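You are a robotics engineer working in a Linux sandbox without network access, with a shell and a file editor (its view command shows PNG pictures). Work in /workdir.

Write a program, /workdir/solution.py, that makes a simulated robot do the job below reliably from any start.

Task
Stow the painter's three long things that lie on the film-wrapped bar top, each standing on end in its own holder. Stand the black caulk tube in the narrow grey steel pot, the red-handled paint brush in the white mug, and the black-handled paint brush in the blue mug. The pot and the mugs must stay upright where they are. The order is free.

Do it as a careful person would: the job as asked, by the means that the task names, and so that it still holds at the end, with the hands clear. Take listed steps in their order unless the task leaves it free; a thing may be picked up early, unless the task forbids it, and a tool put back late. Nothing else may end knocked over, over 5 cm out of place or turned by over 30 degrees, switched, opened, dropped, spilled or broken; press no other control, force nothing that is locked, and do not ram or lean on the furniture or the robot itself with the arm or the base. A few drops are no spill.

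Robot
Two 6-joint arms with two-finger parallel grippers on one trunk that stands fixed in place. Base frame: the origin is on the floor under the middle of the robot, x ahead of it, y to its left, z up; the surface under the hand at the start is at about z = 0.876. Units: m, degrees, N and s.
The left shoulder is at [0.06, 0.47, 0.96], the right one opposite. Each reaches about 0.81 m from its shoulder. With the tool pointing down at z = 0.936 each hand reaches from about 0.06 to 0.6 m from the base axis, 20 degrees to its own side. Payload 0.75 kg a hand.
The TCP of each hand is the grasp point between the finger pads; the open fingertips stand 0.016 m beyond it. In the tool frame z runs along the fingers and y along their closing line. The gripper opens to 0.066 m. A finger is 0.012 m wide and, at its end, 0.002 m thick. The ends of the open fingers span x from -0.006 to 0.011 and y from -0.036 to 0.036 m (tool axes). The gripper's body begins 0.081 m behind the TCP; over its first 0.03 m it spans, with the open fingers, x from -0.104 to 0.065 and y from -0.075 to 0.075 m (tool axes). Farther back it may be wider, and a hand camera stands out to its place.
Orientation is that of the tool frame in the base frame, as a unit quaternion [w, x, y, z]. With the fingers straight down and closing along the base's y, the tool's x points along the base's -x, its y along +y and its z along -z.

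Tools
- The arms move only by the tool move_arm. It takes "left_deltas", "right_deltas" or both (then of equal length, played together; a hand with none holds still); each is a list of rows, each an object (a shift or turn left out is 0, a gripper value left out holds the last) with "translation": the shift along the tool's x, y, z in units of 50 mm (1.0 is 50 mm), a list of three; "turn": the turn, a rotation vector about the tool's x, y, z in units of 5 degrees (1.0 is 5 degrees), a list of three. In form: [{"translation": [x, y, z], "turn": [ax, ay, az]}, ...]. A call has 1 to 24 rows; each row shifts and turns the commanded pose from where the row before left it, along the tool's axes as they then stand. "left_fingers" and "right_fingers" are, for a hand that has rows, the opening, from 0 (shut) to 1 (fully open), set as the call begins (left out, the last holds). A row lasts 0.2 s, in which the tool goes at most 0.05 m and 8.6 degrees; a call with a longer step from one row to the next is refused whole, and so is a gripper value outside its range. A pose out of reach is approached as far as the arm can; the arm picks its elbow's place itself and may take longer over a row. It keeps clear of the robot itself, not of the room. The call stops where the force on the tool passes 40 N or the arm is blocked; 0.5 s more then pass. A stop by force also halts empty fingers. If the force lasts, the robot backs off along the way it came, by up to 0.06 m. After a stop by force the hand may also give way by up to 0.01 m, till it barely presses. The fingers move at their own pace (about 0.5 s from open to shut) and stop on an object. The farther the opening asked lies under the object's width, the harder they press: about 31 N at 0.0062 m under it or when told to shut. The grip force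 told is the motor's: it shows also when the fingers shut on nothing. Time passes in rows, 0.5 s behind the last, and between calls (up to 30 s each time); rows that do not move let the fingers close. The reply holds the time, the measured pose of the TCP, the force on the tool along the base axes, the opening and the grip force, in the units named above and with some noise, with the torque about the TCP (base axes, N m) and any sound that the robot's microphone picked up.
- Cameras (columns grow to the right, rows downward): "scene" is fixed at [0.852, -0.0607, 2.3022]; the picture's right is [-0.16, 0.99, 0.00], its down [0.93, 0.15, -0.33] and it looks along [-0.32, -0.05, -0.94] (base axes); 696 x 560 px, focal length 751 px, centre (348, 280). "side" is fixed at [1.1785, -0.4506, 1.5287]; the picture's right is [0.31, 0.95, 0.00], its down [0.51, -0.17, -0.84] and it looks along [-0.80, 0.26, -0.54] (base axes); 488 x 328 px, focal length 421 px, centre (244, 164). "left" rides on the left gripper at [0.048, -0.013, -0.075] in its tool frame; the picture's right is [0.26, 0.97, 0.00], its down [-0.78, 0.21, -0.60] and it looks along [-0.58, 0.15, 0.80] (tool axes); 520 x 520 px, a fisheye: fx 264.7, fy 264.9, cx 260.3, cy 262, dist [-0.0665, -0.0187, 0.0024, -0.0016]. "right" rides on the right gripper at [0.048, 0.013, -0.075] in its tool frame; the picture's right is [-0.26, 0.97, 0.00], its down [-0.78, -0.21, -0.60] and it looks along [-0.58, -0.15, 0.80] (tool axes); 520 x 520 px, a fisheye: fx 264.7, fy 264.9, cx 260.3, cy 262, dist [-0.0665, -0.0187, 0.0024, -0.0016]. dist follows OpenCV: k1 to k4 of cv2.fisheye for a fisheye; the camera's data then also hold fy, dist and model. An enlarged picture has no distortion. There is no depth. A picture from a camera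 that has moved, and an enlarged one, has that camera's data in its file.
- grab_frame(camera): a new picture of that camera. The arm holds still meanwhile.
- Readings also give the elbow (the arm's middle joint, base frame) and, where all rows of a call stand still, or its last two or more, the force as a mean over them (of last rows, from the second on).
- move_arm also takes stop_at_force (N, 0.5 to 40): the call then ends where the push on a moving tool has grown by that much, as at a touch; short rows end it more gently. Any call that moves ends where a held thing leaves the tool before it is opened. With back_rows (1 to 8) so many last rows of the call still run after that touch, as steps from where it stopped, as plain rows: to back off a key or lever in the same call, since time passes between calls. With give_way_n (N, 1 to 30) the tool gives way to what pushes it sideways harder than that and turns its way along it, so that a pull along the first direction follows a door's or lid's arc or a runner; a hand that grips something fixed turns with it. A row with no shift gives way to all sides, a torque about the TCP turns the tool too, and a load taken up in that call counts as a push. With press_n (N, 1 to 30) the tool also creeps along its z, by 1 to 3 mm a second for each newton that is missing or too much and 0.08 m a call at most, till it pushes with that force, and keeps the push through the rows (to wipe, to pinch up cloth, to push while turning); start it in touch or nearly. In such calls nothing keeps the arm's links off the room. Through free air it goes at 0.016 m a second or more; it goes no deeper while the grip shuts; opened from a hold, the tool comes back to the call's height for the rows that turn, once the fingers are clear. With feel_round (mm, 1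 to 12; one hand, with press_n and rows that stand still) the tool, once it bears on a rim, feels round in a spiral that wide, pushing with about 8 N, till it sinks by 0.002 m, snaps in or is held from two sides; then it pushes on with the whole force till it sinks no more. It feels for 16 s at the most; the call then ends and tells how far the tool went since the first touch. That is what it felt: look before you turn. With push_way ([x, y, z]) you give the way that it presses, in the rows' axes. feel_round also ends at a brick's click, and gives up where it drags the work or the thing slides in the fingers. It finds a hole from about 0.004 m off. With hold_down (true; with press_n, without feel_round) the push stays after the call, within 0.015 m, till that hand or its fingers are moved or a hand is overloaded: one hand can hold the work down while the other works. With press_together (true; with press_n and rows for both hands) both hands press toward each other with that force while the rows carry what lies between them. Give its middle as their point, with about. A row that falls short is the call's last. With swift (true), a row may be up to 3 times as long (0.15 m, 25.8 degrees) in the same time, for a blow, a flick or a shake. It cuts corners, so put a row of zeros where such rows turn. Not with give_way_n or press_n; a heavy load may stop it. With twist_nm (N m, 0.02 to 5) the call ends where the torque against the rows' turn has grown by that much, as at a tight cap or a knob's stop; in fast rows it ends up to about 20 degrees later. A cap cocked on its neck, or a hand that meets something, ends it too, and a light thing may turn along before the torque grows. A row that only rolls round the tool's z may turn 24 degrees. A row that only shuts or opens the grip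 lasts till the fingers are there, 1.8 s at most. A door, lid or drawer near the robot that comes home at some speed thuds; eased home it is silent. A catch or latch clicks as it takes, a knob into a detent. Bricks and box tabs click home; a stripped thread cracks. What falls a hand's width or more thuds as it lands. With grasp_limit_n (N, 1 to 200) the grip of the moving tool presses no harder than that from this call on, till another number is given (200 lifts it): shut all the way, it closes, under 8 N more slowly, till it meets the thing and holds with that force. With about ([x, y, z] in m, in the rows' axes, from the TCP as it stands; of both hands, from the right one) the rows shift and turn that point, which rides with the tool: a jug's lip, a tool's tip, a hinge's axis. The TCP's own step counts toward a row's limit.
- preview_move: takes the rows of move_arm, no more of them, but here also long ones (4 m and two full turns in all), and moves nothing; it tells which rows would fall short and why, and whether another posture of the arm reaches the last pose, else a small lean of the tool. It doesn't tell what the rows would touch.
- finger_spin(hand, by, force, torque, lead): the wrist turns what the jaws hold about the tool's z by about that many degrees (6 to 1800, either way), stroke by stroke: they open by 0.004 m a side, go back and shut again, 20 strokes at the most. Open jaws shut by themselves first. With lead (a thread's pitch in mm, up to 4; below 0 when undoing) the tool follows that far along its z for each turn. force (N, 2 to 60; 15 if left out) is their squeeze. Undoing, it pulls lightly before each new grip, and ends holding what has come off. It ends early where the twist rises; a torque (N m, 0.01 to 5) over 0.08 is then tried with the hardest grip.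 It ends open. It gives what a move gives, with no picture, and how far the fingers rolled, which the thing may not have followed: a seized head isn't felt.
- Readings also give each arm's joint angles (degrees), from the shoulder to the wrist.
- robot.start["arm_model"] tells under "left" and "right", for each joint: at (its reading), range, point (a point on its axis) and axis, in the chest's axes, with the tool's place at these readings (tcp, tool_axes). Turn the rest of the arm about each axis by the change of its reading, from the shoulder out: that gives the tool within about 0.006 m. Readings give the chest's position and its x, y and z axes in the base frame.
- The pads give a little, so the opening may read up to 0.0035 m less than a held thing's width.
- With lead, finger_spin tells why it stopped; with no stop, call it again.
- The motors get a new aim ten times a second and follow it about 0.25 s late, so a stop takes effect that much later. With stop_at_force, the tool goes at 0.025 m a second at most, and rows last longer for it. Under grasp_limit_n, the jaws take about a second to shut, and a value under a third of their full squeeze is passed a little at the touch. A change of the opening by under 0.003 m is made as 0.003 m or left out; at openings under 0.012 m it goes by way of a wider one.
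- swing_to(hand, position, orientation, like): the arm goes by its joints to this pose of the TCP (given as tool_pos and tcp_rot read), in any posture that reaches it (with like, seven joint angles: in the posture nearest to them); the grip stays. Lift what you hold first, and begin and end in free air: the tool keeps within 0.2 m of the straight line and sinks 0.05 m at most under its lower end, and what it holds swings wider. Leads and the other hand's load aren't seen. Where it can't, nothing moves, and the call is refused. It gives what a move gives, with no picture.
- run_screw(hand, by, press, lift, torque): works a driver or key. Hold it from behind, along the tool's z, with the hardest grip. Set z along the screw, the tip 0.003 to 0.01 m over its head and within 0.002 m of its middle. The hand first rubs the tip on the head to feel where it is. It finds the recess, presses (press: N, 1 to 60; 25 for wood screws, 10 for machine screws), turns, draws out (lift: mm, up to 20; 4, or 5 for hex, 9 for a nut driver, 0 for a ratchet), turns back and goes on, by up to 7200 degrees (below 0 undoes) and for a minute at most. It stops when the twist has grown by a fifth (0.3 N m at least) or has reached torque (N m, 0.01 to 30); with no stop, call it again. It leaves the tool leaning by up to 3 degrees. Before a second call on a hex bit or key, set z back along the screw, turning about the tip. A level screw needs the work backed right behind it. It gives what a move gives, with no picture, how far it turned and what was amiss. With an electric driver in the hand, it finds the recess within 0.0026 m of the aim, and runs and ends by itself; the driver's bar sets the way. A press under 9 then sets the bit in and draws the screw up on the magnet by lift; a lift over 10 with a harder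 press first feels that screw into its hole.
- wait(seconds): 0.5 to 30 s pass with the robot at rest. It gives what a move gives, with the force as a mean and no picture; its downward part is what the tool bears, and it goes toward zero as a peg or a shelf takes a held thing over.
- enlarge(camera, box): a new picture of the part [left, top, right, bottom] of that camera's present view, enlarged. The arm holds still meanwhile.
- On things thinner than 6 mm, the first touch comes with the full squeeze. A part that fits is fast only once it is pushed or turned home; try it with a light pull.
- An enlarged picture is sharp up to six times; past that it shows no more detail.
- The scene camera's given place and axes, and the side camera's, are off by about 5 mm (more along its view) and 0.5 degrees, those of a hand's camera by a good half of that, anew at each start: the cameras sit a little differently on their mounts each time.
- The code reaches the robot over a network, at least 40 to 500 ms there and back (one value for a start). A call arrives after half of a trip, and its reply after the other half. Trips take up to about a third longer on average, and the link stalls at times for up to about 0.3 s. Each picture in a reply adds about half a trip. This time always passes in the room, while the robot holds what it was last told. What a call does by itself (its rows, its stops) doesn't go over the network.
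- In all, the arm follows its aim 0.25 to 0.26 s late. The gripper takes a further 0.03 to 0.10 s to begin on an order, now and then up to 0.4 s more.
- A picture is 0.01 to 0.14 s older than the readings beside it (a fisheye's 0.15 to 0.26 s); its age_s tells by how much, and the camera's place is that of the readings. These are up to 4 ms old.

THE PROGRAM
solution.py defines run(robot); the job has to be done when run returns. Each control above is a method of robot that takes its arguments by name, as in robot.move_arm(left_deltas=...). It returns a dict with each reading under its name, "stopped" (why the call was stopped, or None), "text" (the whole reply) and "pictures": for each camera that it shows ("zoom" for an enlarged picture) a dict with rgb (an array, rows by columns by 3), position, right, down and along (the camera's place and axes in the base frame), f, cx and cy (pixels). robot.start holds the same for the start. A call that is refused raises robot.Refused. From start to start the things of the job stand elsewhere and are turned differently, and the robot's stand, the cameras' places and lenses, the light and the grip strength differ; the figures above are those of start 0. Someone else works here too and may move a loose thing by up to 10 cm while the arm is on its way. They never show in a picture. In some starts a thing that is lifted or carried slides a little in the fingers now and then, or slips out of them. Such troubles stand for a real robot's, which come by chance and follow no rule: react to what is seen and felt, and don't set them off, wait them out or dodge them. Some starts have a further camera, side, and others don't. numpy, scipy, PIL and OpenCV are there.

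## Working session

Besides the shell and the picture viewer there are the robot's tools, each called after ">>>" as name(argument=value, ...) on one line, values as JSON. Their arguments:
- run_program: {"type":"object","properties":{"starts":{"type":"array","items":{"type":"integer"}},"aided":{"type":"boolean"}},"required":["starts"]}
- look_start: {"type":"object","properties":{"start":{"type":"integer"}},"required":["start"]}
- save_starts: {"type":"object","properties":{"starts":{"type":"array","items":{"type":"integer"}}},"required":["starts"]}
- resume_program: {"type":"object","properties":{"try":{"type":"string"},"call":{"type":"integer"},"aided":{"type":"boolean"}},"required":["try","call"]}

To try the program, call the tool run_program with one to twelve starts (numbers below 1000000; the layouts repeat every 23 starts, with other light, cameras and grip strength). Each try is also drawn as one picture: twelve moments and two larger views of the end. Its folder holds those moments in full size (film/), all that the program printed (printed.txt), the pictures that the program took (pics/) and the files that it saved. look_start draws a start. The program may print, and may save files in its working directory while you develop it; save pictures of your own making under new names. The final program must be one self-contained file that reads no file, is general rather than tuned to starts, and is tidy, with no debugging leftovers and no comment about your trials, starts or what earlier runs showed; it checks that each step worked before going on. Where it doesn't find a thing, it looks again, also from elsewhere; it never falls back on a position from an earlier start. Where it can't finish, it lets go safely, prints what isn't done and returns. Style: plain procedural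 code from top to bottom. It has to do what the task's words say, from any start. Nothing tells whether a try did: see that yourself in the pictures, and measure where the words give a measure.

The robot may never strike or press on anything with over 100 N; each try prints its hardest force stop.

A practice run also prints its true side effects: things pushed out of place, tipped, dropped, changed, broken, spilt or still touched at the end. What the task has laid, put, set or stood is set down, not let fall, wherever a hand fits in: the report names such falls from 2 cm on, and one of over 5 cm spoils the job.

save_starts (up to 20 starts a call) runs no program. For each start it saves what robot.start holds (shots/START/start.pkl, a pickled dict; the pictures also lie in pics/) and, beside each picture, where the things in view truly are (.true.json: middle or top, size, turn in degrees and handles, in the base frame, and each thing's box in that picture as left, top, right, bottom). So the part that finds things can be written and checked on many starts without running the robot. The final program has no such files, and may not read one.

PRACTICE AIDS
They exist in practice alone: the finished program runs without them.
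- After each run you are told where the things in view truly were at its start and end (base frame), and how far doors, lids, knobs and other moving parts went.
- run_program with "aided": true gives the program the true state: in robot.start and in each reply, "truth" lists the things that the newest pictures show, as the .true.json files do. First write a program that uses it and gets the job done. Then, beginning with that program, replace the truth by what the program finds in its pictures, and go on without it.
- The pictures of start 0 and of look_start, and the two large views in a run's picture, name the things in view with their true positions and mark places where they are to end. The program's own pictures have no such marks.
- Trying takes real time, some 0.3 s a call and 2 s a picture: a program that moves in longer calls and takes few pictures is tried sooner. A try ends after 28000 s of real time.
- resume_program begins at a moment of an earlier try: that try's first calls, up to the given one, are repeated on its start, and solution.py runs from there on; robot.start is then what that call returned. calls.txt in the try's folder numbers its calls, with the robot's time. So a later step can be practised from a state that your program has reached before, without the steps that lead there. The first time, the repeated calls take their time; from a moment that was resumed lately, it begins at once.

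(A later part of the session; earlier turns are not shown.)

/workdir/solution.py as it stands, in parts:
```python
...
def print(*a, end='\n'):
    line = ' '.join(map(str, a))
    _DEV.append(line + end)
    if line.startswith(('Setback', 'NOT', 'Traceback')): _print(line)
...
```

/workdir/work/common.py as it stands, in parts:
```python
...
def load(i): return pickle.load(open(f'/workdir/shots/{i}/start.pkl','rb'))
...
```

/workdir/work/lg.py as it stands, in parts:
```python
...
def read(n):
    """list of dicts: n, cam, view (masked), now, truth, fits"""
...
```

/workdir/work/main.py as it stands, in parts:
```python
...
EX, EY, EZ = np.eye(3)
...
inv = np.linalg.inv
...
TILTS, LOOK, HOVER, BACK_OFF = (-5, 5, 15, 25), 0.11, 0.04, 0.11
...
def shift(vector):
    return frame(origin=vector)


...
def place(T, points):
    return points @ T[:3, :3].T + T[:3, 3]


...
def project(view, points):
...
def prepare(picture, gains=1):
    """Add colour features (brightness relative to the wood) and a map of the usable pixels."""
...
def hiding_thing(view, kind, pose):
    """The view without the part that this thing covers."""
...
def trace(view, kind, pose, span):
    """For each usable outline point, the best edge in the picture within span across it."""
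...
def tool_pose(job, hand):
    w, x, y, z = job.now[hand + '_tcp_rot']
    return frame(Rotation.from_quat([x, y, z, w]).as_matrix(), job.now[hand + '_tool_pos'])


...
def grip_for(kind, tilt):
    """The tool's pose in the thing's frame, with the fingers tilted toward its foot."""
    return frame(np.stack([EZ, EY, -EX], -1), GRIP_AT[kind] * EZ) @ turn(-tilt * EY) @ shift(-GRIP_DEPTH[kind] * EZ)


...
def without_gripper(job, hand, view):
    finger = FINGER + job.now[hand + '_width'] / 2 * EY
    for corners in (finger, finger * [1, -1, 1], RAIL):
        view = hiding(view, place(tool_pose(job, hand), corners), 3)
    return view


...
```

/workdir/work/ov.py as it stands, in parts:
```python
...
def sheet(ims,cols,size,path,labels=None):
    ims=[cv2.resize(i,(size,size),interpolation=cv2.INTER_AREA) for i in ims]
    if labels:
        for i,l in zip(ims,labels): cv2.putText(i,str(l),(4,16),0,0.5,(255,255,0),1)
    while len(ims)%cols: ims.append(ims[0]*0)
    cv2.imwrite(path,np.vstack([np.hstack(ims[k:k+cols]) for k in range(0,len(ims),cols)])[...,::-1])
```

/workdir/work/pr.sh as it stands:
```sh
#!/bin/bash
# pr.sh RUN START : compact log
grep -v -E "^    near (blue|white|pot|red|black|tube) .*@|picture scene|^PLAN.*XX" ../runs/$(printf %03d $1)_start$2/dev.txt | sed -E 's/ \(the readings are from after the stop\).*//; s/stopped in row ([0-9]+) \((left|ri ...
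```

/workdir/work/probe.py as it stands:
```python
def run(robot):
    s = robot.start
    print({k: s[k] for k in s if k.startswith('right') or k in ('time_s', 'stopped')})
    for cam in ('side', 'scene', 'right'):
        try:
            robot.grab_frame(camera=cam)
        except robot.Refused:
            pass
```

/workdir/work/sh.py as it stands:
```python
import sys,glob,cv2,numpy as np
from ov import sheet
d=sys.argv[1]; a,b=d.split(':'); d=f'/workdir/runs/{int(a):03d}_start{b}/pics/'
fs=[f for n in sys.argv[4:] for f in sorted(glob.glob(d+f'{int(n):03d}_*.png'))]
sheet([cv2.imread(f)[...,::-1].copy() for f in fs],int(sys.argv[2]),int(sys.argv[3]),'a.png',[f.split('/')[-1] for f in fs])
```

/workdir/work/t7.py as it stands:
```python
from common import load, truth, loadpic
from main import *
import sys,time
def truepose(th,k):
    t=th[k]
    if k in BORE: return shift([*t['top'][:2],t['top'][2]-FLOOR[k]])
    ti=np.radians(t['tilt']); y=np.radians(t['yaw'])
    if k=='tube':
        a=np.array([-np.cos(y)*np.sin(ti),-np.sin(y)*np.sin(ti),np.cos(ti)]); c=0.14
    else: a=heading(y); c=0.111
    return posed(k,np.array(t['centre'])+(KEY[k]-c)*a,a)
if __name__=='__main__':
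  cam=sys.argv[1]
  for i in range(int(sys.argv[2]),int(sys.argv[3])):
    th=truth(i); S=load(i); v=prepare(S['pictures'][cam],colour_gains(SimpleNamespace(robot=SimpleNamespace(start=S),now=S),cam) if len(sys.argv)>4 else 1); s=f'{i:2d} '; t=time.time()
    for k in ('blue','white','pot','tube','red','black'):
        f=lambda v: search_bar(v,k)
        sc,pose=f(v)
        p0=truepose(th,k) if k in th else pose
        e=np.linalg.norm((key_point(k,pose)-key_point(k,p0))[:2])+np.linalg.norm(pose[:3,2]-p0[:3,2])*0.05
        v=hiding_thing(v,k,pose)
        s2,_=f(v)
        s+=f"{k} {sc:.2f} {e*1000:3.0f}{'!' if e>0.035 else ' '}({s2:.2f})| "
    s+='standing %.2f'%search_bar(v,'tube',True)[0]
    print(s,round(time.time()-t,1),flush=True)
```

View /workdir/work/b.png

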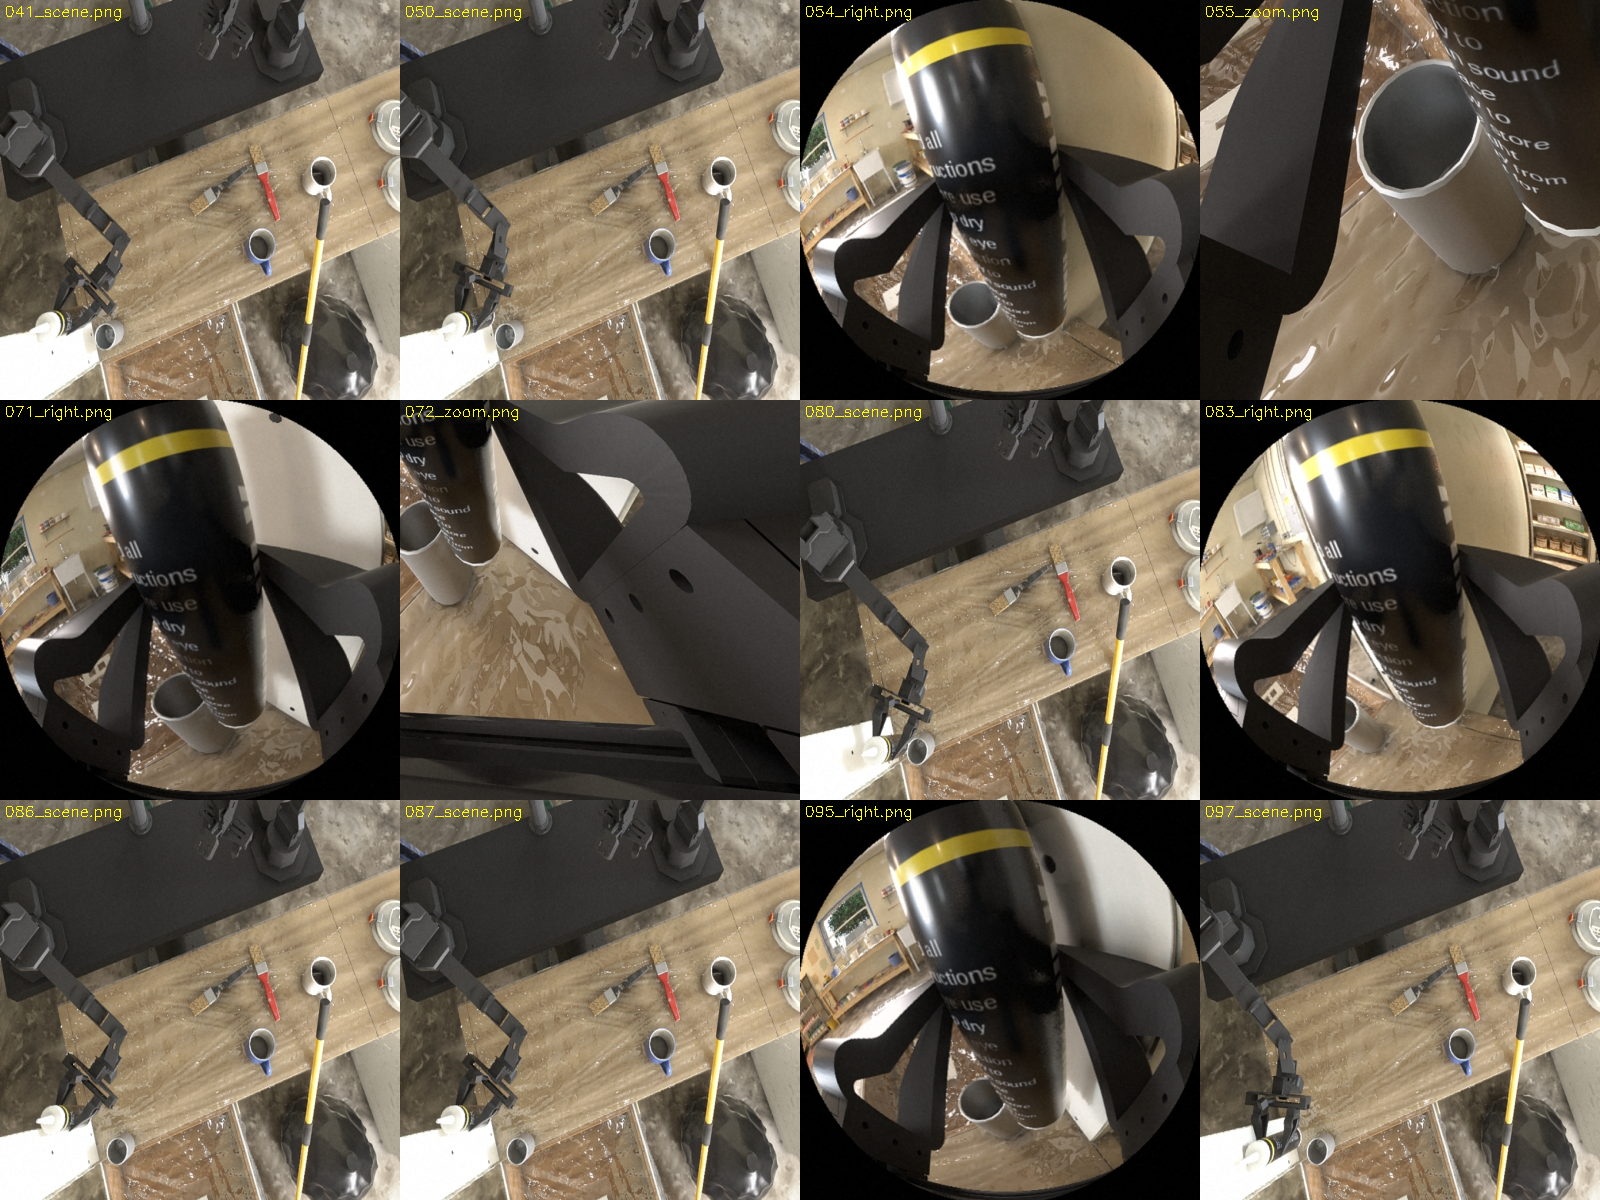

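>>> run_program(starts=[217,216], aided=true)

```text
start 217: the program ran to its end; ended at 108 s after 78 calls; force stops 0; side effects: none; picture: runs/033_start217/film.png
truly, at the start (base frame, m): latex caulk tube middle [0.49, -0.141, 0.903], turned 90.0 degrees; stick pot top [0.648, -0.337, 0.88], turned -10.0 degrees; sash brush middle [0.441, 0.25, 0.895], turned -180.0 degrees; mug top [0.49, 0.408, 0.883], turned 0.0 degrees; paint brush middle [0.41, 0.1, 0.895], turned -77.0 degrees; mug top [0.6, 0.16, 0.892], turned 0.0 degrees; mug middle [0.508, 0.408, 0.923], turned 0.0 degrees; mug middle [0.617, 0.16, 0.933], turned 0.0 degrees
truly, at the end (base frame, m): latex caulk tube middle [0.646, -0.338, 1.02], turned -63.0 degrees; stick pot top [0.648, -0.337, 0.88], turned -10.0 degrees; sash brush middle [0.441, 0.25, 0.895], turned -180.0 degrees; mug top [0.49, 0.408, 0.883], turned 0.0 degrees; paint brush middle [0.41, 0.1, 0.895], turned -77.0 degrees; mug top [0.6, 0.16, 0.892], turned 0.0 degrees; stirrer pot middle [0.648, -0.337, 0.926], turned -10.0 degrees; mug middle [0.617, 0.16, 0.933], turned 0.0 degrees
Setback: the caulk tube is not where it was.
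NOT done: the black-handled brush in the blue mug.
NOT done: the red-handled brush in the white mug.

start 216: the program ran to its end; ended at 99 s after 76 calls; force stops 2, the hardest at 40 N; side effects: none; picture: runs/033_start216/film.png
truly, at the start (base frame, m): latex caulk tube middle [0.59, -0.191, 0.903], turned 90.0 degrees; sash brush middle [0.541, 0.2, 0.895], turned -180.0 degrees; mug top [0.478, 0.395, 0.883], turned 128.0 degrees; paint brush middle [0.513, 0.025, 0.895], turned 95.0 degrees; mug top [0.7, 0.11, 0.892], turned 0.0 degrees; mug middle [0.467, 0.409, 0.923], turned 128.0 degrees; stirrer pot middle [0.606, -0.4, 0.926], turned 100.0 degrees; mug middle [0.717, 0.11, 0.933], turned 0.0 degrees
truly, at the end (base frame, m): latex caulk tube middle [0.606, -0.399, 1.02], turned -58.0 degrees; stick pot top [0.606, -0.4, 0.88], turned 100.0 degrees; sash brush middle [0.541, 0.2, 0.895], turned -180.0 degrees; mug top [0.478, 0.395, 0.883], turned 128.0 degrees; paint brush middle [0.513, 0.025, 0.895], turned 95.0 degrees; mug top [0.7, 0.11, 0.892], turned 0.0 degrees; stirrer pot middle [0.606, -0.4, 0.926], turned 100.0 degrees; mug middle [0.467, 0.409, 0.923], turned 128.0 degrees
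NOT done: the black-handled brush in the blue mug.
NOT done: the red-handled brush in the white mug.
```

```bash
cd /workdir/work; python3 sh.py 32:217 3 620 35 36 37; ./pr.sh 33 217 | cut -c1-150 | sed -n 20,75p; ./pr.sh 33 216 | grep -n -B2 -A1 "stopped" | cut -c1-200
```

```text
    bar tube 0.72 [505.,-182.,901.] ax[-0.087,-0.995,-0.044]
PLAN tube cost 1.24 right tilt 5 at 0.118 way 1
  #11 t36 right rows 16 {} pos [501.3,-193.9,1017.1] F [-21.,-12.,-9.] w 0.0660  
  #13 picture right
    near tube 0.66 [502.,-199.,906.] ax[-0.056,-0.996,0.068]
  #14 t39 right rows 6 {} pos [502.5,-201.7,966.8] F [5.,3.,6.] w 0.0660  
  #15 picture right
    near tube 0.66 [502.,-196.,905.] ax[-0.051,-0.996,0.066]
  #16 t40 right rows 4 {} pos [503.7,-200.6,941.9] F [3.,1.,6.] w 0.0660  
  #17 picture right
    near tube 0.63 [502.,-195.,905.] ax[-0.048,-0.997,0.061]
    offset [-1.3,-6.7,0.]
  #18 t42 right rows 2 {} pos [500.2,-196.7,937.5] F [-17.,-11.,-3.] w 0.0660  
  #19 t43 right rows 3 {} pos [503.,-194.5,930.8] F [-5.,-4.,2.] w 0.0660  
  #20 t44 right rows 3 {} pos [503.4,-194.2,924.9] F [2.,1.,6.] w 0.0660  
  #21 t46 right rows 3 {} pos [502.1,-195.1,917.4] F [2.,0.,6.] w 0.0660  
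  #22 t47 right rows 3 {} pos [502.2,-195.,909.] F [2.,0.,5.] w 0.0660  
  #23 t48 right rows 2 {} pos [502.4,-194.9,904.9] F [3.,2.,6.] w 0.0660  
    CREEP short -1.3 Fz 6 z 904.9
    EASE z 904.9 Fz 6
  #24 t49 right rows 4 {'right_fingers': 0} pos [502.6,-195.2,904.6] F [-13.,-7.,1.] w 0.0461  
  #25 t52 right rows 8 {} pos [488.4,-205.7,930.7] F [3.,2.,-13.] w 0.0461  
  #26 t53 right rows 5 {} pos [491.8,-206.,964.7] F [3.,3.,-13.] w 0.0461  
  #27 picture right
    ring 0.88    ring 1.00    ring 0.92    ring 0.85    foot 0.55    foot 0.58    foot 0.55    foot 0.54    held tube True 0.39/0.42 tcp in thing [0.7
  #30 t61 right rows 21 {} pos [570.8,-364.3,1161.1] F [-17.,-11.,-8.] w 0.0461  
  #31 t62 right rows 3 {} pos [580.7,-359.3,1142.4] F [-17.,-12.,-8.] w 0.0461  
  #32 picture right
    ring 0.58    ring 0.65    ring 0.63    ring 0.62    foot 0.91    foot 0.89    foot 0.88    foot 0.84    held tube True 0.49/0.60 tcp in thing [0.8
  #35 picture right
    near pot 0.83 [649.,-338.,988.] ax[-0.002,0.028,1.]
    near pot 0.83 [649.,-338.,988.] ax[-0.003,0.039,0.999]
  #37 t68 right rows 13 {} pos [649.7,-330.7,1141.6] F [-21.,-12.,-7.] w 0.0461  
  #38 t69 right rows 2 {} pos [649.8,-330.6,1140.7] F [2.,1.,1.] w 0.0461  
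  #39 t70 right rows 2 {} pos [649.6,-330.6,1133.3] F [-4.,-4.,-2.] w 0.0461  
    CREEP short -4.7 Fz -2 z 1133.3
  #40 picture right
    in_place (0.09799999999999999, 0.2) True n 19 median 0.54 mm
    SIGHT 0.66 holder [648.,-339.,987.] ax[-0.005,0.04,0.999] moved [-1.3,-1.5,-0.2] foot in holder [1.8,0.5,125.9] ax [0.006,0.003,1.]
    in_place (-0.001, 0.011) True n 14 median 0.55 mm
  #42 t72 right rows 2 {} pos [649.,-330.9,1127.9] F [8.,4.,-0.] w 0.0461  
  #43 t73 right rows 2 {} pos [648.,-331.5,1122.6] F [10.,5.,-0.] w 0.0461  
  #44 t74 right rows 2 {} pos [647.4,-331.7,1118.5] F [8.,4.,-0.] w 0.0461  
    CREEP short -0.9 Fz -0 z 1118.5
  #45 picture right
    in_place (0.09799999999999999, 0.2) True n 19 median 0.57 mm
    SIGHT 0.60 holder [648.,-338.,987.] ax[-0.007,0.041,0.999] moved [0.6,0.2,0.1] foot in holder [0.1,-0.4,111.] ax [-0.001,-0.002,1.]
    in_place (-0.001, 0.011) True n 15 median 0.55 mm
  #47 t75 right rows 2 {} pos [646.4,-330.9,1115.6] F [7.,3.,0.] w 0.0461  
  #48 t76 right rows 2 {} pos [646.3,-330.9,1115.2] F [4.,1.,1.] w 0.0461  
  #49 t77 right rows 2 {} pos [646.3,-331.1,1112.6] F [-2.,-1.,2.] w 0.0461  
  #50 t78 right rows 2 {} pos [646.4,-330.9,1108.2] F [1.,1.,2.] w 0.0461  
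  #51 t79 right rows 2 {} pos [648.1,-330.6,1101.1] F [-7.,-3.,-2.] w 0.0461  
  #52 t80 right rows 2 {} pos [647.9,-331.2,1097.7] F [1.,2.,2.] w 0.0461  
  #53 t82 right rows 2 {} pos [647.7,-331.3,1093.4] F [1.,1.,2.] w 0.0461  
    CREEP short 0.9 Fz 2 z 1093.4
```

View /workdir/work/a.png

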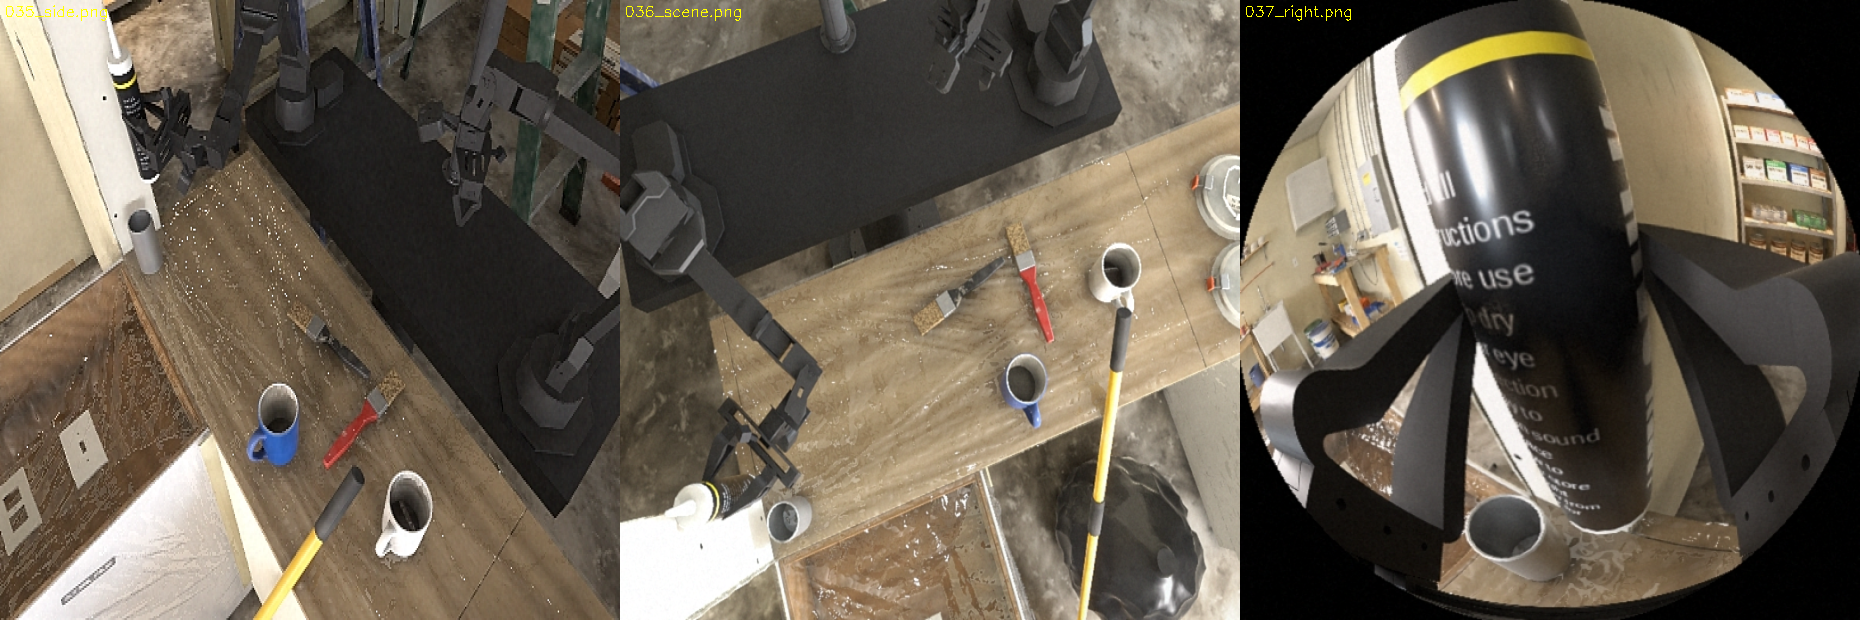

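```bash
cd /workdir/work; cat t9.py | head -40; cp probe.py ../solution.py; sed -i 's/^    for cam in .*/    for cam in ():/' ../solution.py; python3 - <<'EOF'
import cv2,json,numpy as np
d='/workdir/runs/031_start217/pics/'
a=cv2.imread(d+'004_scene.png'); b=cv2.imread(d+'000_side.png'); print(a.shape,b.shape)
print(open(d+'004_scene.json').read()); print(open(d+'000_side.json').read())
A=cv2.resize(a[380:560,60:280],None,fx=4,fy=4,interpolation=cv2.INTER_CUBIC); B=cv2.resize(b[60:240,20:240],None,fx=4,fy=4,interpolation=cv2.INTER_CUBIC)
cv2.imwrite('a.png',np.hstack([A,B]))
EOF
```

```text
from common import load, truth
from main import *
from t7 import truepose
import sys,time
def fake(hand,q,now):
    T,_=forward(hand,q); x,y,z,w=Rotation.from_matrix(T[:3,:3]).as_quat()
    now[hand+'_tcp_rot']=[w,x,y,z]; now[hand+'_tool_pos']=T[:3,3]; now[hand+'_joint angles']=np.insert(np.degrees(q),2,0)
def parkpose(hand):
    s=SIDE[hand]; return frame(spin(EZ,s*np.radians(60))@np.diag([-1.,1,-1]),[0.14,-0.2*s,1.1])
def world(i):
    th=truth(i)
    for j in (i+23,i-23):
        if 0<=j<40: th={**truth(j),**th}
    P={k:truepose(th,k) for k in th}
    o=np.array(th['tube']['centre'])-[0.49,-0.241,0]; o[2]=0
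    a=np.array([0.574,0.25,1.057])+o; ax=unit(np.array([1.21,0.115,0.31])-[0.574,0.25,1.057])
    P['broom']=posed('broom',a+KEY['broom']*ax,ax)
    if 'white' not in P: P['white']=shift(o+[0.49,0.307,TOP])
    return P,o
if __name__=='__main__':
  for i in range(int(sys.argv[1]),int(sys.argv[2])):
    P,o=world(i); job=SimpleNamespace(tried={k:[] for k in HOME},now={},poses=P,held=None,missing=set(),grip=None)
    for h in SIDE: fake(h,inverse(h,parkpose(h)),job.now)
    wall=[(np.array([x,-0.53,0.8])+o,np.array([x,-0.53,2])+o,0.03) for x in (0.6,0.64,0.68)]
    for k in HOME:
        if HOME[k] not in P: print(i,k,'no holder'); continue
        t=time.time()
        c,h,g,face=best_grip(job,k,P[k])
        if not np.isfinite(c): print(i,k,'INFEASIBLE'); continue
        c2,seat,look=best_seat(job,h,k,g)
        tilt=np.degrees(np.arcsin(-g[2,2])); az=np.degrees(np.arctan2(seat[1,0],seat[0,0])); lean=np.degrees(np.arcsin(-seat[2,0]))
        s=f'{i:2d} {k:5s} {h:5s} c {c:4.1f} (seat {c2:.1f}) tilt {tilt:3.0f} az {az:4.0f} lean {lean:3.0f}'
        try:
            r1=route(job,h,raised(h,P[k]@g,LOOK)); 
            fake(h,inverse(h,raised(h,P[k]@g,0.04)),job.now)
            seated=P[HOME[k]]@seat@g; hov=look
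            load_=load_balls(k,g)
            job.held,job.grip=k,g; r2=route(job,h,hov); job.held=None; q=inverse(h,r2)
            _,gap,room=hazard(job,h,q,obstacles(job,h,[k]),load_)
            B=np.vstack([HAND,load_])
(560, 696, 3) (328, 488, 3)
{"position": [0.6391, -0.0491, 1.943], "right": [0.3336, 0.9427, 0.0], "down": [0.92, -0.3256, -0.2179], "along": [-0.2055, 0.0727, -0.976], "f": 569.4, "cx": 348.0, "cy": 280.0, "age_s": 0.025}
{"position": [0.813, 0.5156, 1.7306], "right": [-0.7691, 0.6391, 0.0], "down": [0.5052, 0.6081, -0.6124], "along": [-0.3913, -0.471, -0.7906], "f": 339.0, "cx": 244.0, "cy": 164.0, "age_s": 0.026}
```

View /workdir/work/a.png

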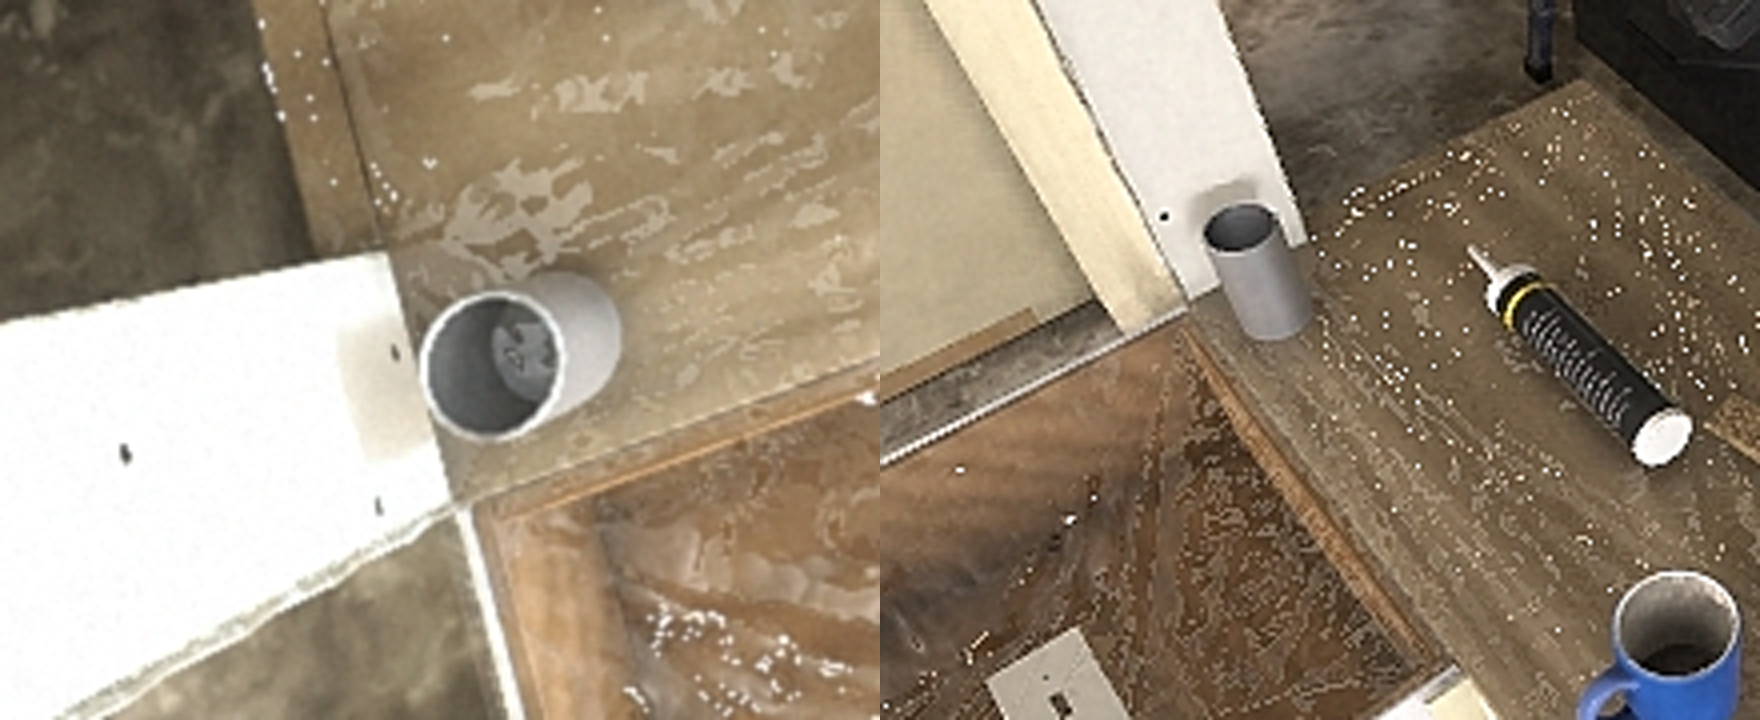

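>>> resume_program(try="031_start217", call=31)

```text
start 217: the program ran to its end; ended at 51 s after 0 calls; force stops 0; side effects: caulk photo is still touched; picture: runs/034_start217/film.png
truly, at the start (base frame, m): latex caulk tube middle [0.49, -0.141, 0.903], turned 90.0 degrees; stick pot top [0.648, -0.337, 0.88], turned -10.0 degrees; sash brush middle [0.441, 0.25, 0.895], turned -180.0 degrees; mug top [0.49, 0.408, 0.883], turned 0.0 degrees; paint brush middle [0.41, 0.1, 0.895], turned -77.0 degrees; mug top [0.6, 0.16, 0.892], turned 0.0 degrees; mug middle [0.508, 0.408, 0.923], turned 0.0 degrees; mug middle [0.617, 0.16, 0.933], turned 0.0 degrees
truly, at the end (base frame, m): latex caulk tube middle [0.589, -0.375, 1.153], turned -62.0 degrees; stick pot top [0.648, -0.337, 0.88], turned -10.0 degrees; sash brush middle [0.441, 0.25, 0.895], turned -180.0 degrees; mug top [0.49, 0.408, 0.883], turned 0.0 degrees; paint brush middle [0.41, 0.1, 0.895], turned -77.0 degrees; mug top [0.6, 0.16, 0.892], turned 0.0 degrees; stirrer pot middle [0.648, -0.337, 0.926], turned -10.0 degrees
{'stopped': None, 'time_s': 50.9, 'right_tool_pos': [0.5879, -0.3657, 1.146], 'right_tcp_rot': [0.387, 0.567, -0.311, 0.658], 'right_force': [-6.6, 28.0, -0.4], 'right_ft_torque': [0.25, 0.33, 0.4], 'right_width': 0.0461, 'right_grasp_force': 32.6, 'right_joint angles': [32.6, 33.2, 0.0, 69.4, -98.9, 93.8, -79.6], 'right_elbow': [0.2399, -0.354, 1.1781], "right joints allow a turn about the tool's z of": [250.0, -90.0]}
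```

>>> resume_program(try="031_start217", call=53)

```text
start 217: the program ran to its end; ended at 75 s after 0 calls; force stops 9, the hardest at 42 N; side effects: caulk photo is still touched; picture: runs/035_start217/film.png
truly, at the start (base frame, m): latex caulk tube middle [0.49, -0.141, 0.903], turned 90.0 degrees; stick pot top [0.648, -0.337, 0.88], turned -10.0 degrees; sash brush middle [0.441, 0.25, 0.895], turned -180.0 degrees; mug top [0.49, 0.408, 0.883], turned 0.0 degrees; paint brush middle [0.41, 0.1, 0.895], turned -77.0 degrees; mug top [0.6, 0.16, 0.892], turned 0.0 degrees; mug middle [0.508, 0.408, 0.923], turned 0.0 degrees; mug middle [0.617, 0.16, 0.933], turned 0.0 degrees
truly, at the end (base frame, m): latex caulk tube middle [0.594, -0.374, 1.115], turned -48.0 degrees; stick pot top [0.648, -0.337, 0.88], turned -10.0 degrees; sash brush middle [0.441, 0.25, 0.895], turned -180.0 degrees; mug top [0.49, 0.408, 0.883], turned 0.0 degrees; paint brush middle [0.41, 0.1, 0.895], turned -77.0 degrees; mug top [0.6, 0.16, 0.892], turned 0.0 degrees; stirrer pot middle [0.648, -0.337, 0.926], turned -10.0 degrees
{'stopped': 'stopped in row 3 (right hand): the force on the tool passed its limit at 40 N (the readings are from after the stop); the commanded pose is now the measured one', 'time_s': 75.0, 'right_tool_pos': [0.5959, -0.3661, 1.109], 'right_tcp_rot': [0.282, 0.645, -0.267, 0.658], 'right_force': [3.1, 6.7, 0.7], 'right_ft_torque': [-0.12, -0.07, -0.14], 'right_width': 0.0461, 'right_grasp_force': 32.6, 'right_joint angles': [31.9, 25.8, 0.0, 83.8, -95.7, 78.8, -70.5], 'right_elbow': [0.2159, -0.373, 1.2041], "right joints allow a turn about the tool's z of": [240.0, -100.0]}
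```

>>> resume_program(try="031_start217", call=79)

```text
start 217: the program ran to its end; ended at 106 s after 0 calls; force stops 8, the hardest at 40 N; side effects: stick pot tipped; plate photo b was pushed out of place; stick pot was pushed out of place; caulk photo is still touched; picture: runs/036_start217/film.png
truly, at the start (base frame, m): latex caulk tube middle [0.49, -0.141, 0.903], turned 90.0 degrees; stick pot top [0.648, -0.337, 0.88], turned -10.0 degrees; sash brush middle [0.441, 0.25, 0.895], turned -180.0 degrees; mug top [0.49, 0.408, 0.883], turned 0.0 degrees; paint brush middle [0.41, 0.1, 0.895], turned -77.0 degrees; mug top [0.6, 0.16, 0.892], turned 0.0 degrees; mug middle [0.508, 0.408, 0.923], turned 0.0 degrees; mug middle [0.617, 0.16, 0.933], turned 0.0 degrees
truly, at the end (base frame, m): latex caulk tube middle [0.711, -0.266, 1.02], turned -25.0 degrees; stick pot top [0.891, -0.196, 0.805], turned -171.0 degrees; sash brush middle [0.441, 0.25, 0.895], turned -180.0 degrees; mug top [0.49, 0.408, 0.883], turned 0.0 degrees; paint brush middle [0.41, 0.1, 0.895], turned -77.0 degrees; mug top [0.6, 0.16, 0.892], turned 0.0 degrees; stirrer pot middle [0.883, -0.15, 0.805], turned -171.0 degrees; switch plate middle [0.999, -0.169, 0.777], turned -160.0 degrees; mug middle [0.617, 0.16, 0.933], turned 0.0 degrees
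{'stopped': None, 'time_s': 106.3, 'right_tool_pos': [0.7116, -0.2605, 1.02], 'right_tcp_rot': [0.271, 0.675, -0.042, 0.685], 'right_force': [9.3, 6.0, -4.8], 'right_ft_torque': [0.19, 0.25, 0.26], 'right_width': 0.0461, 'right_grasp_force': 32.6, 'right_joint angles': [32.0, 51.5, 0.0, 57.4, -107.1, 61.1, -83.2], 'right_elbow': [0.2909, -0.326, 1.1001], "right joints allow a turn about the tool's z of": [250.0, -90.0]}
```

```bash
cd /workdir/work; cp main_v11.py ../solution.py; cat > w1.py <<'EOF'
import json,numpy as np,pickle,glob,re
d='/workdir/runs/031_start217/pics/'
def back(j,u,v,z):
    c=json.load(open(d+j)); r=np.array(c['along'])+np.array(c['right'])*(u-c['cx'])/c['f']+np.array(c['down'])*(v-c['cy'])/c['f']; p=np.array(c['position']); return (p+r*(z-p[2])/r[2]).round(3)
for u,v in ((388,253),(455,500)): print(back('004_scene.json',60+u/4,380+v/4,0.877))
print('pot rim',back('004_scene.json',60+492/4,380+367/4,0.976))
for u,v in ((1308,243),(1187,300)): print(back('000_side.json',20+(u-880)/4,60+v/4,0.877))
print('pot rim',back('000_side.json',20+(1238-880)/4,60+228/4,0.976))
for f in sorted(glob.glob('/workdir/runs/0[23]*/log.pkl')):
    L=[e for e in pickle.load(open(f,'rb')) if e[0]=='call']; prev=None
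    for e in L:
        if e[2]=='move_arm':
            h='left' if 'left_deltas' in e[3] else 'right'
            if e[4]['stopped'] and 'left the tool' not in e[4]['stopped'] and prev:
                p=np.array(e[4][h+'_tool_pos']); q=np.array(prev[h+'_tool_pos'])
                print(f.split('/')[3],e[1],h,'rows',len(e[3][h+'_deltas']),e[4]['stopped'][8:16],'pos',(p*1000).round(),'moved',((p-q)*1000).round(),'elbow',e[4][h+'_joint angles'][3],'w',e[4][h+'_width'],'F',np.round(e[4][h+'_force']))
        if 'right_tool_pos' in e[4]: prev=e[4]
EOF
python3 w1.py | tail -90
```

```text
[ 0.584 -0.395  0.877]
[ 0.695 -0.395  0.877]
pot rim [ 0.646 -0.335  0.976]
[ 0.585 -0.406  0.877]
[ 0.697 -0.41   0.877]
pot rim [ 0.646 -0.349  0.976]
021_start9 166 right rows 8 in row 6 pos [ 587. -162.  901.] moved [-4. -2.  3.] elbow 40.7 w 0.0434 F [-25. -10.  -6.]
021_start9 168 right rows 8 in row 7 pos [ 594. -157.  906.] moved [8. 5. 5.] elbow 40.2 w 0.0434 F [-21.  -9.  -6.]
021_start9 169 right rows 21 in row 3 pos [ 582. -164.  903.] moved [-13.  -7.  -4.] elbow 44.6 w 0.0434 F [-26. -12.  -5.]
025_start9 18 right rows 8 in row 6 pos [ 593. -162.  895.] moved [2. 2. 1.] elbow 42.5 w 0.0426 F [-11.  -4.  -0.]
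025_start9 20 right rows 8 in row 6 pos [ 585. -159.  894.] moved [-9.  3. -1.] elbow 43.2 w 0.0426 F [-17.  -8.   1.]
025_start9 21 right rows 24 in row 4 pos [ 578. -162.  895.] moved [-7. -3.  1.] elbow 45.3 w 0.0426 F [-13.  -6.  -2.]
028_start154 94 right rows 3 in row 3 pos [ 630. -394. 1165.] moved [ 6.  4. -2.] elbow 33.2 w 0.0459 F [ 2. -0. -1.]
028_start154 96 right rows 3 in row 3 pos [ 633. -391. 1126.] moved [  0.   2. -17.] elbow 42.7 w 0.0459 F [-31. -16. -15.]
028_start156 109 right rows 24 in row 5 pos [ 558. -207.  965.] moved [-10.  43.   9.] elbow 42.8 w 0.044 F [-6. -5. -3.]
028_start156 144 right rows 9 in row 3 pos [ 718. -279. 1119.] moved [ -3.   6. -20.] elbow 39.7 w 0.0437 F [-23. -13.  -8.]
028_start156 145 right rows 20 in row 4 pos [ 714. -270. 1106.] moved [ -3.   9. -14.] elbow 42.7 w 0.0437 F [-28. -16.  -8.]
028_start156 146 right rows 24 in row 5 pos [ 712. -258. 1099.] moved [-2. 11. -6.] elbow 45.2 w 0.0437 F [-13. -10.  -5.]
028_start156 147 right rows 24 in row 7 pos [ 708. -251. 1106.] moved [-4.  8.  6.] elbow 46.3 w 0.0437 F [-6. -3. -0.]
028_start156 149 right rows 14 in row 4 pos [ 700. -231. 1097.] moved [-8. 20. -9.] elbow 48.8 w 0.0437 F [-25. -17.  -4.]
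028_start156 150 right rows 24 in row 5 pos [ 692. -223. 1108.] moved [-7.  7. 11.] elbow 50.8 w 0.0437 F [-9. -6. -3.]
028_start156 165 right rows 3 in row 3 pos [ 724. -277. 1098.] moved [  6.   3. -46.] elbow 24.0 w 0.0437 F [-1. -0. -1.]
028_start156 197 right rows 3 in row 3 pos [ 719. -281. 1104.] moved [  0.  -1. -25.] elbow 42.7 w 0.0437 F [-5. -2. -2.]
028_start156 214 right rows 10 in row 3 pos [ 704. -277. 1149.] moved [-7.  3. 10.] elbow 42.4 w 0.0437 F [-30. -18. -10.]
028_start156 215 right rows 15 in row 4 pos [ 693. -261. 1137.] moved [-11.  16. -13.] elbow 49.1 w 0.0437 F [-26. -16.  -7.]
028_start156 238 right rows 21 in row 3 pos [ 706. -269. 1133.] moved [-5.  6. -2.] elbow 43.1 w 0.0437 F [-15. -10.  -4.]
028_start156 239 right rows 24 in row 4 pos [ 696. -251. 1099.] moved [-10.  18. -34.] elbow 45.7 w 0.0437 F [-9. -4. -4.]
028_start156 290 right rows 3 in row 3 pos [ 728. -271. 1094.] moved [  2.   1. -32.] elbow 26.6 w 0.0437 F [-29. -18. -10.]
028_start156 310 right rows 9 in row 3 pos [ 708. -264. 1100.] moved [ -5.  11. -30.] elbow 42.5 w 0.0437 F [-25. -16. -11.]
028_start156 311 right rows 18 in row 5 pos [ 705. -254. 1106.] moved [-3. 11.  6.] elbow 45.1 w 0.0437 F [-28. -18. -11.]
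028_start156 351 right rows 3 in row 3 pos [ 720. -268. 1101.] moved [  8.   7. -51.] elbow 26.7 w 0.0437 F [-26. -16. -12.]
028_start156 360 right rows 10 in row 3 pos [ 697. -262. 1133.] moved [-10.  14.   1.] elbow 44.2 w 0.0437 F [-27. -17. -13.]
028_start156 395 right rows 9 in row 3 pos [ 700. -257. 1112.] moved [ -1.  22. -47.] elbow 31.0 w 0.0437 F [-29. -20. -13.]
028_start156 396 right rows 19 in row 5 pos [ 701. -242. 1111.] moved [ 1. 14. -1.] elbow 34.6 w 0.0437 F [-31. -21. -13.]
028_start156 397 right rows 24 in row 5 pos [ 698. -230. 1104.] moved [-3. 13. -8.] elbow 38.1 w 0.0437 F [-29. -21. -11.]
028_start156 398 right rows 24 in row 7 pos [ 697. -220. 1106.] moved [-1. 10.  2.] elbow 40.4 w 0.0437 F [-16. -12.  -5.]
028_start156 400 right rows 14 in row 4 pos [ 694. -207. 1095.] moved [ -4.  13. -10.] elbow 45.6 w 0.0437 F [-24. -18.  -8.]
028_start156 401 right rows 24 in row 5 pos [ 692. -196. 1109.] moved [-1. 11. 14.] elbow 47.5 w 0.0437 F [-13. -10.  -5.]
028_start156 479 right rows 3 in row 3 pos [ 714. -270. 1114.] moved [ -0.   1. -15.] elbow 36.9 w 0.0437 F [-30. -20. -12.]
028_start179 32 right rows 3 in row 3 pos [ 658. -306. 1110.] moved [  1.   1. -24.] elbow 31.8 w 0.0427 F [-30. -19. -14.]
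028_start179 35 right rows 3 in row 3 pos [ 658. -303. 1078.] moved [  0.   3. -32.] elbow 38.9 w 0.0427 F [-30. -20. -13.]
028_start179 56 right rows 3 in row 3 pos [ 658. -304. 1113.] moved [ -1.  -1. -14.] elbow 40.6 w 0.0427 F [-29. -20. -14.]
030_start9 17 right rows 8 in row 6 pos [ 587. -165.  906.] moved [-1. -1. 10.] elbow 42.5 w 0.0426 F [-12.  -5.  -3.]
033_start216 20 right rows 8 in row 6 pos [ 597. -167.  899.] moved [ 6. -2.  2.] elbow 33.6 w 0.0428 F [-29. -15.  -5.]
033_start216 24 right rows 8 in row 6 pos [ 601. -166.  899.] moved [4. 0. 0.] elbow 39.0 w 0.0428 F [-30. -14.  -5.]
```

```bash
cd /workdir/work; cat > w2.py <<'EOF'
import pickle,sys
from main import *
from ov import sheet
L=[e for e in pickle.load(open('/workdir/runs/033_start217/log.pkl','rb')) if e[0]=='call']
e=[e for e in L if e[1]==35][0]; now=[x for x in L if x[1]==31][0][4]
pic=dict(e[5]['right']); pic['rgb']=cv2.imdecode(pic['rgb'],1)
job=SimpleNamespace(now=now); tool=tool_pose(job,'right')
view0=without_gripper(job,'right',prepare(pic))
ims=[];labels=[]
for tilt in (5,15,25):
    g=grip_for('tube',np.radians(tilt)); tube=tool@inv(g)
    view=hiding_thing(view0,'tube',tube)
    for pk in ((0,0.065,-0.02),(0,-0.045,0),(0,-0.05,-0.02),(0,-0.06,-0.02),(0,-0.055,-0.035)):
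        pot=tool@shift(-np.array(pk))@inv(g)@shift(-(0.1+HOVER+0.004)*EZ)
        ed=trace(view,'pot',pot,0.002); at=project(view,place(pot,ed['points']))
        im=(pic['rgb']*(0.4+0.6*view['clear'][...,None])).astype(np.uint8); im=cv2.resize(im[290:520,130:430],None,fx=2,fy=2)
        for p,u in zip(at,ed['usable']): cv2.circle(im,tuple(np.rint((p-[130,290])*2).astype(int).tolist()),2,(0,255,0) if u else (255,0,0),-1)
        ims.append(im); labels.append('%d %s %.2f'%(tilt,pk,ed['usable'].mean()))
sheet(ims,5,380,'a.png',labels)
EOF
python3 w2.py
```

```text
(no output)
```

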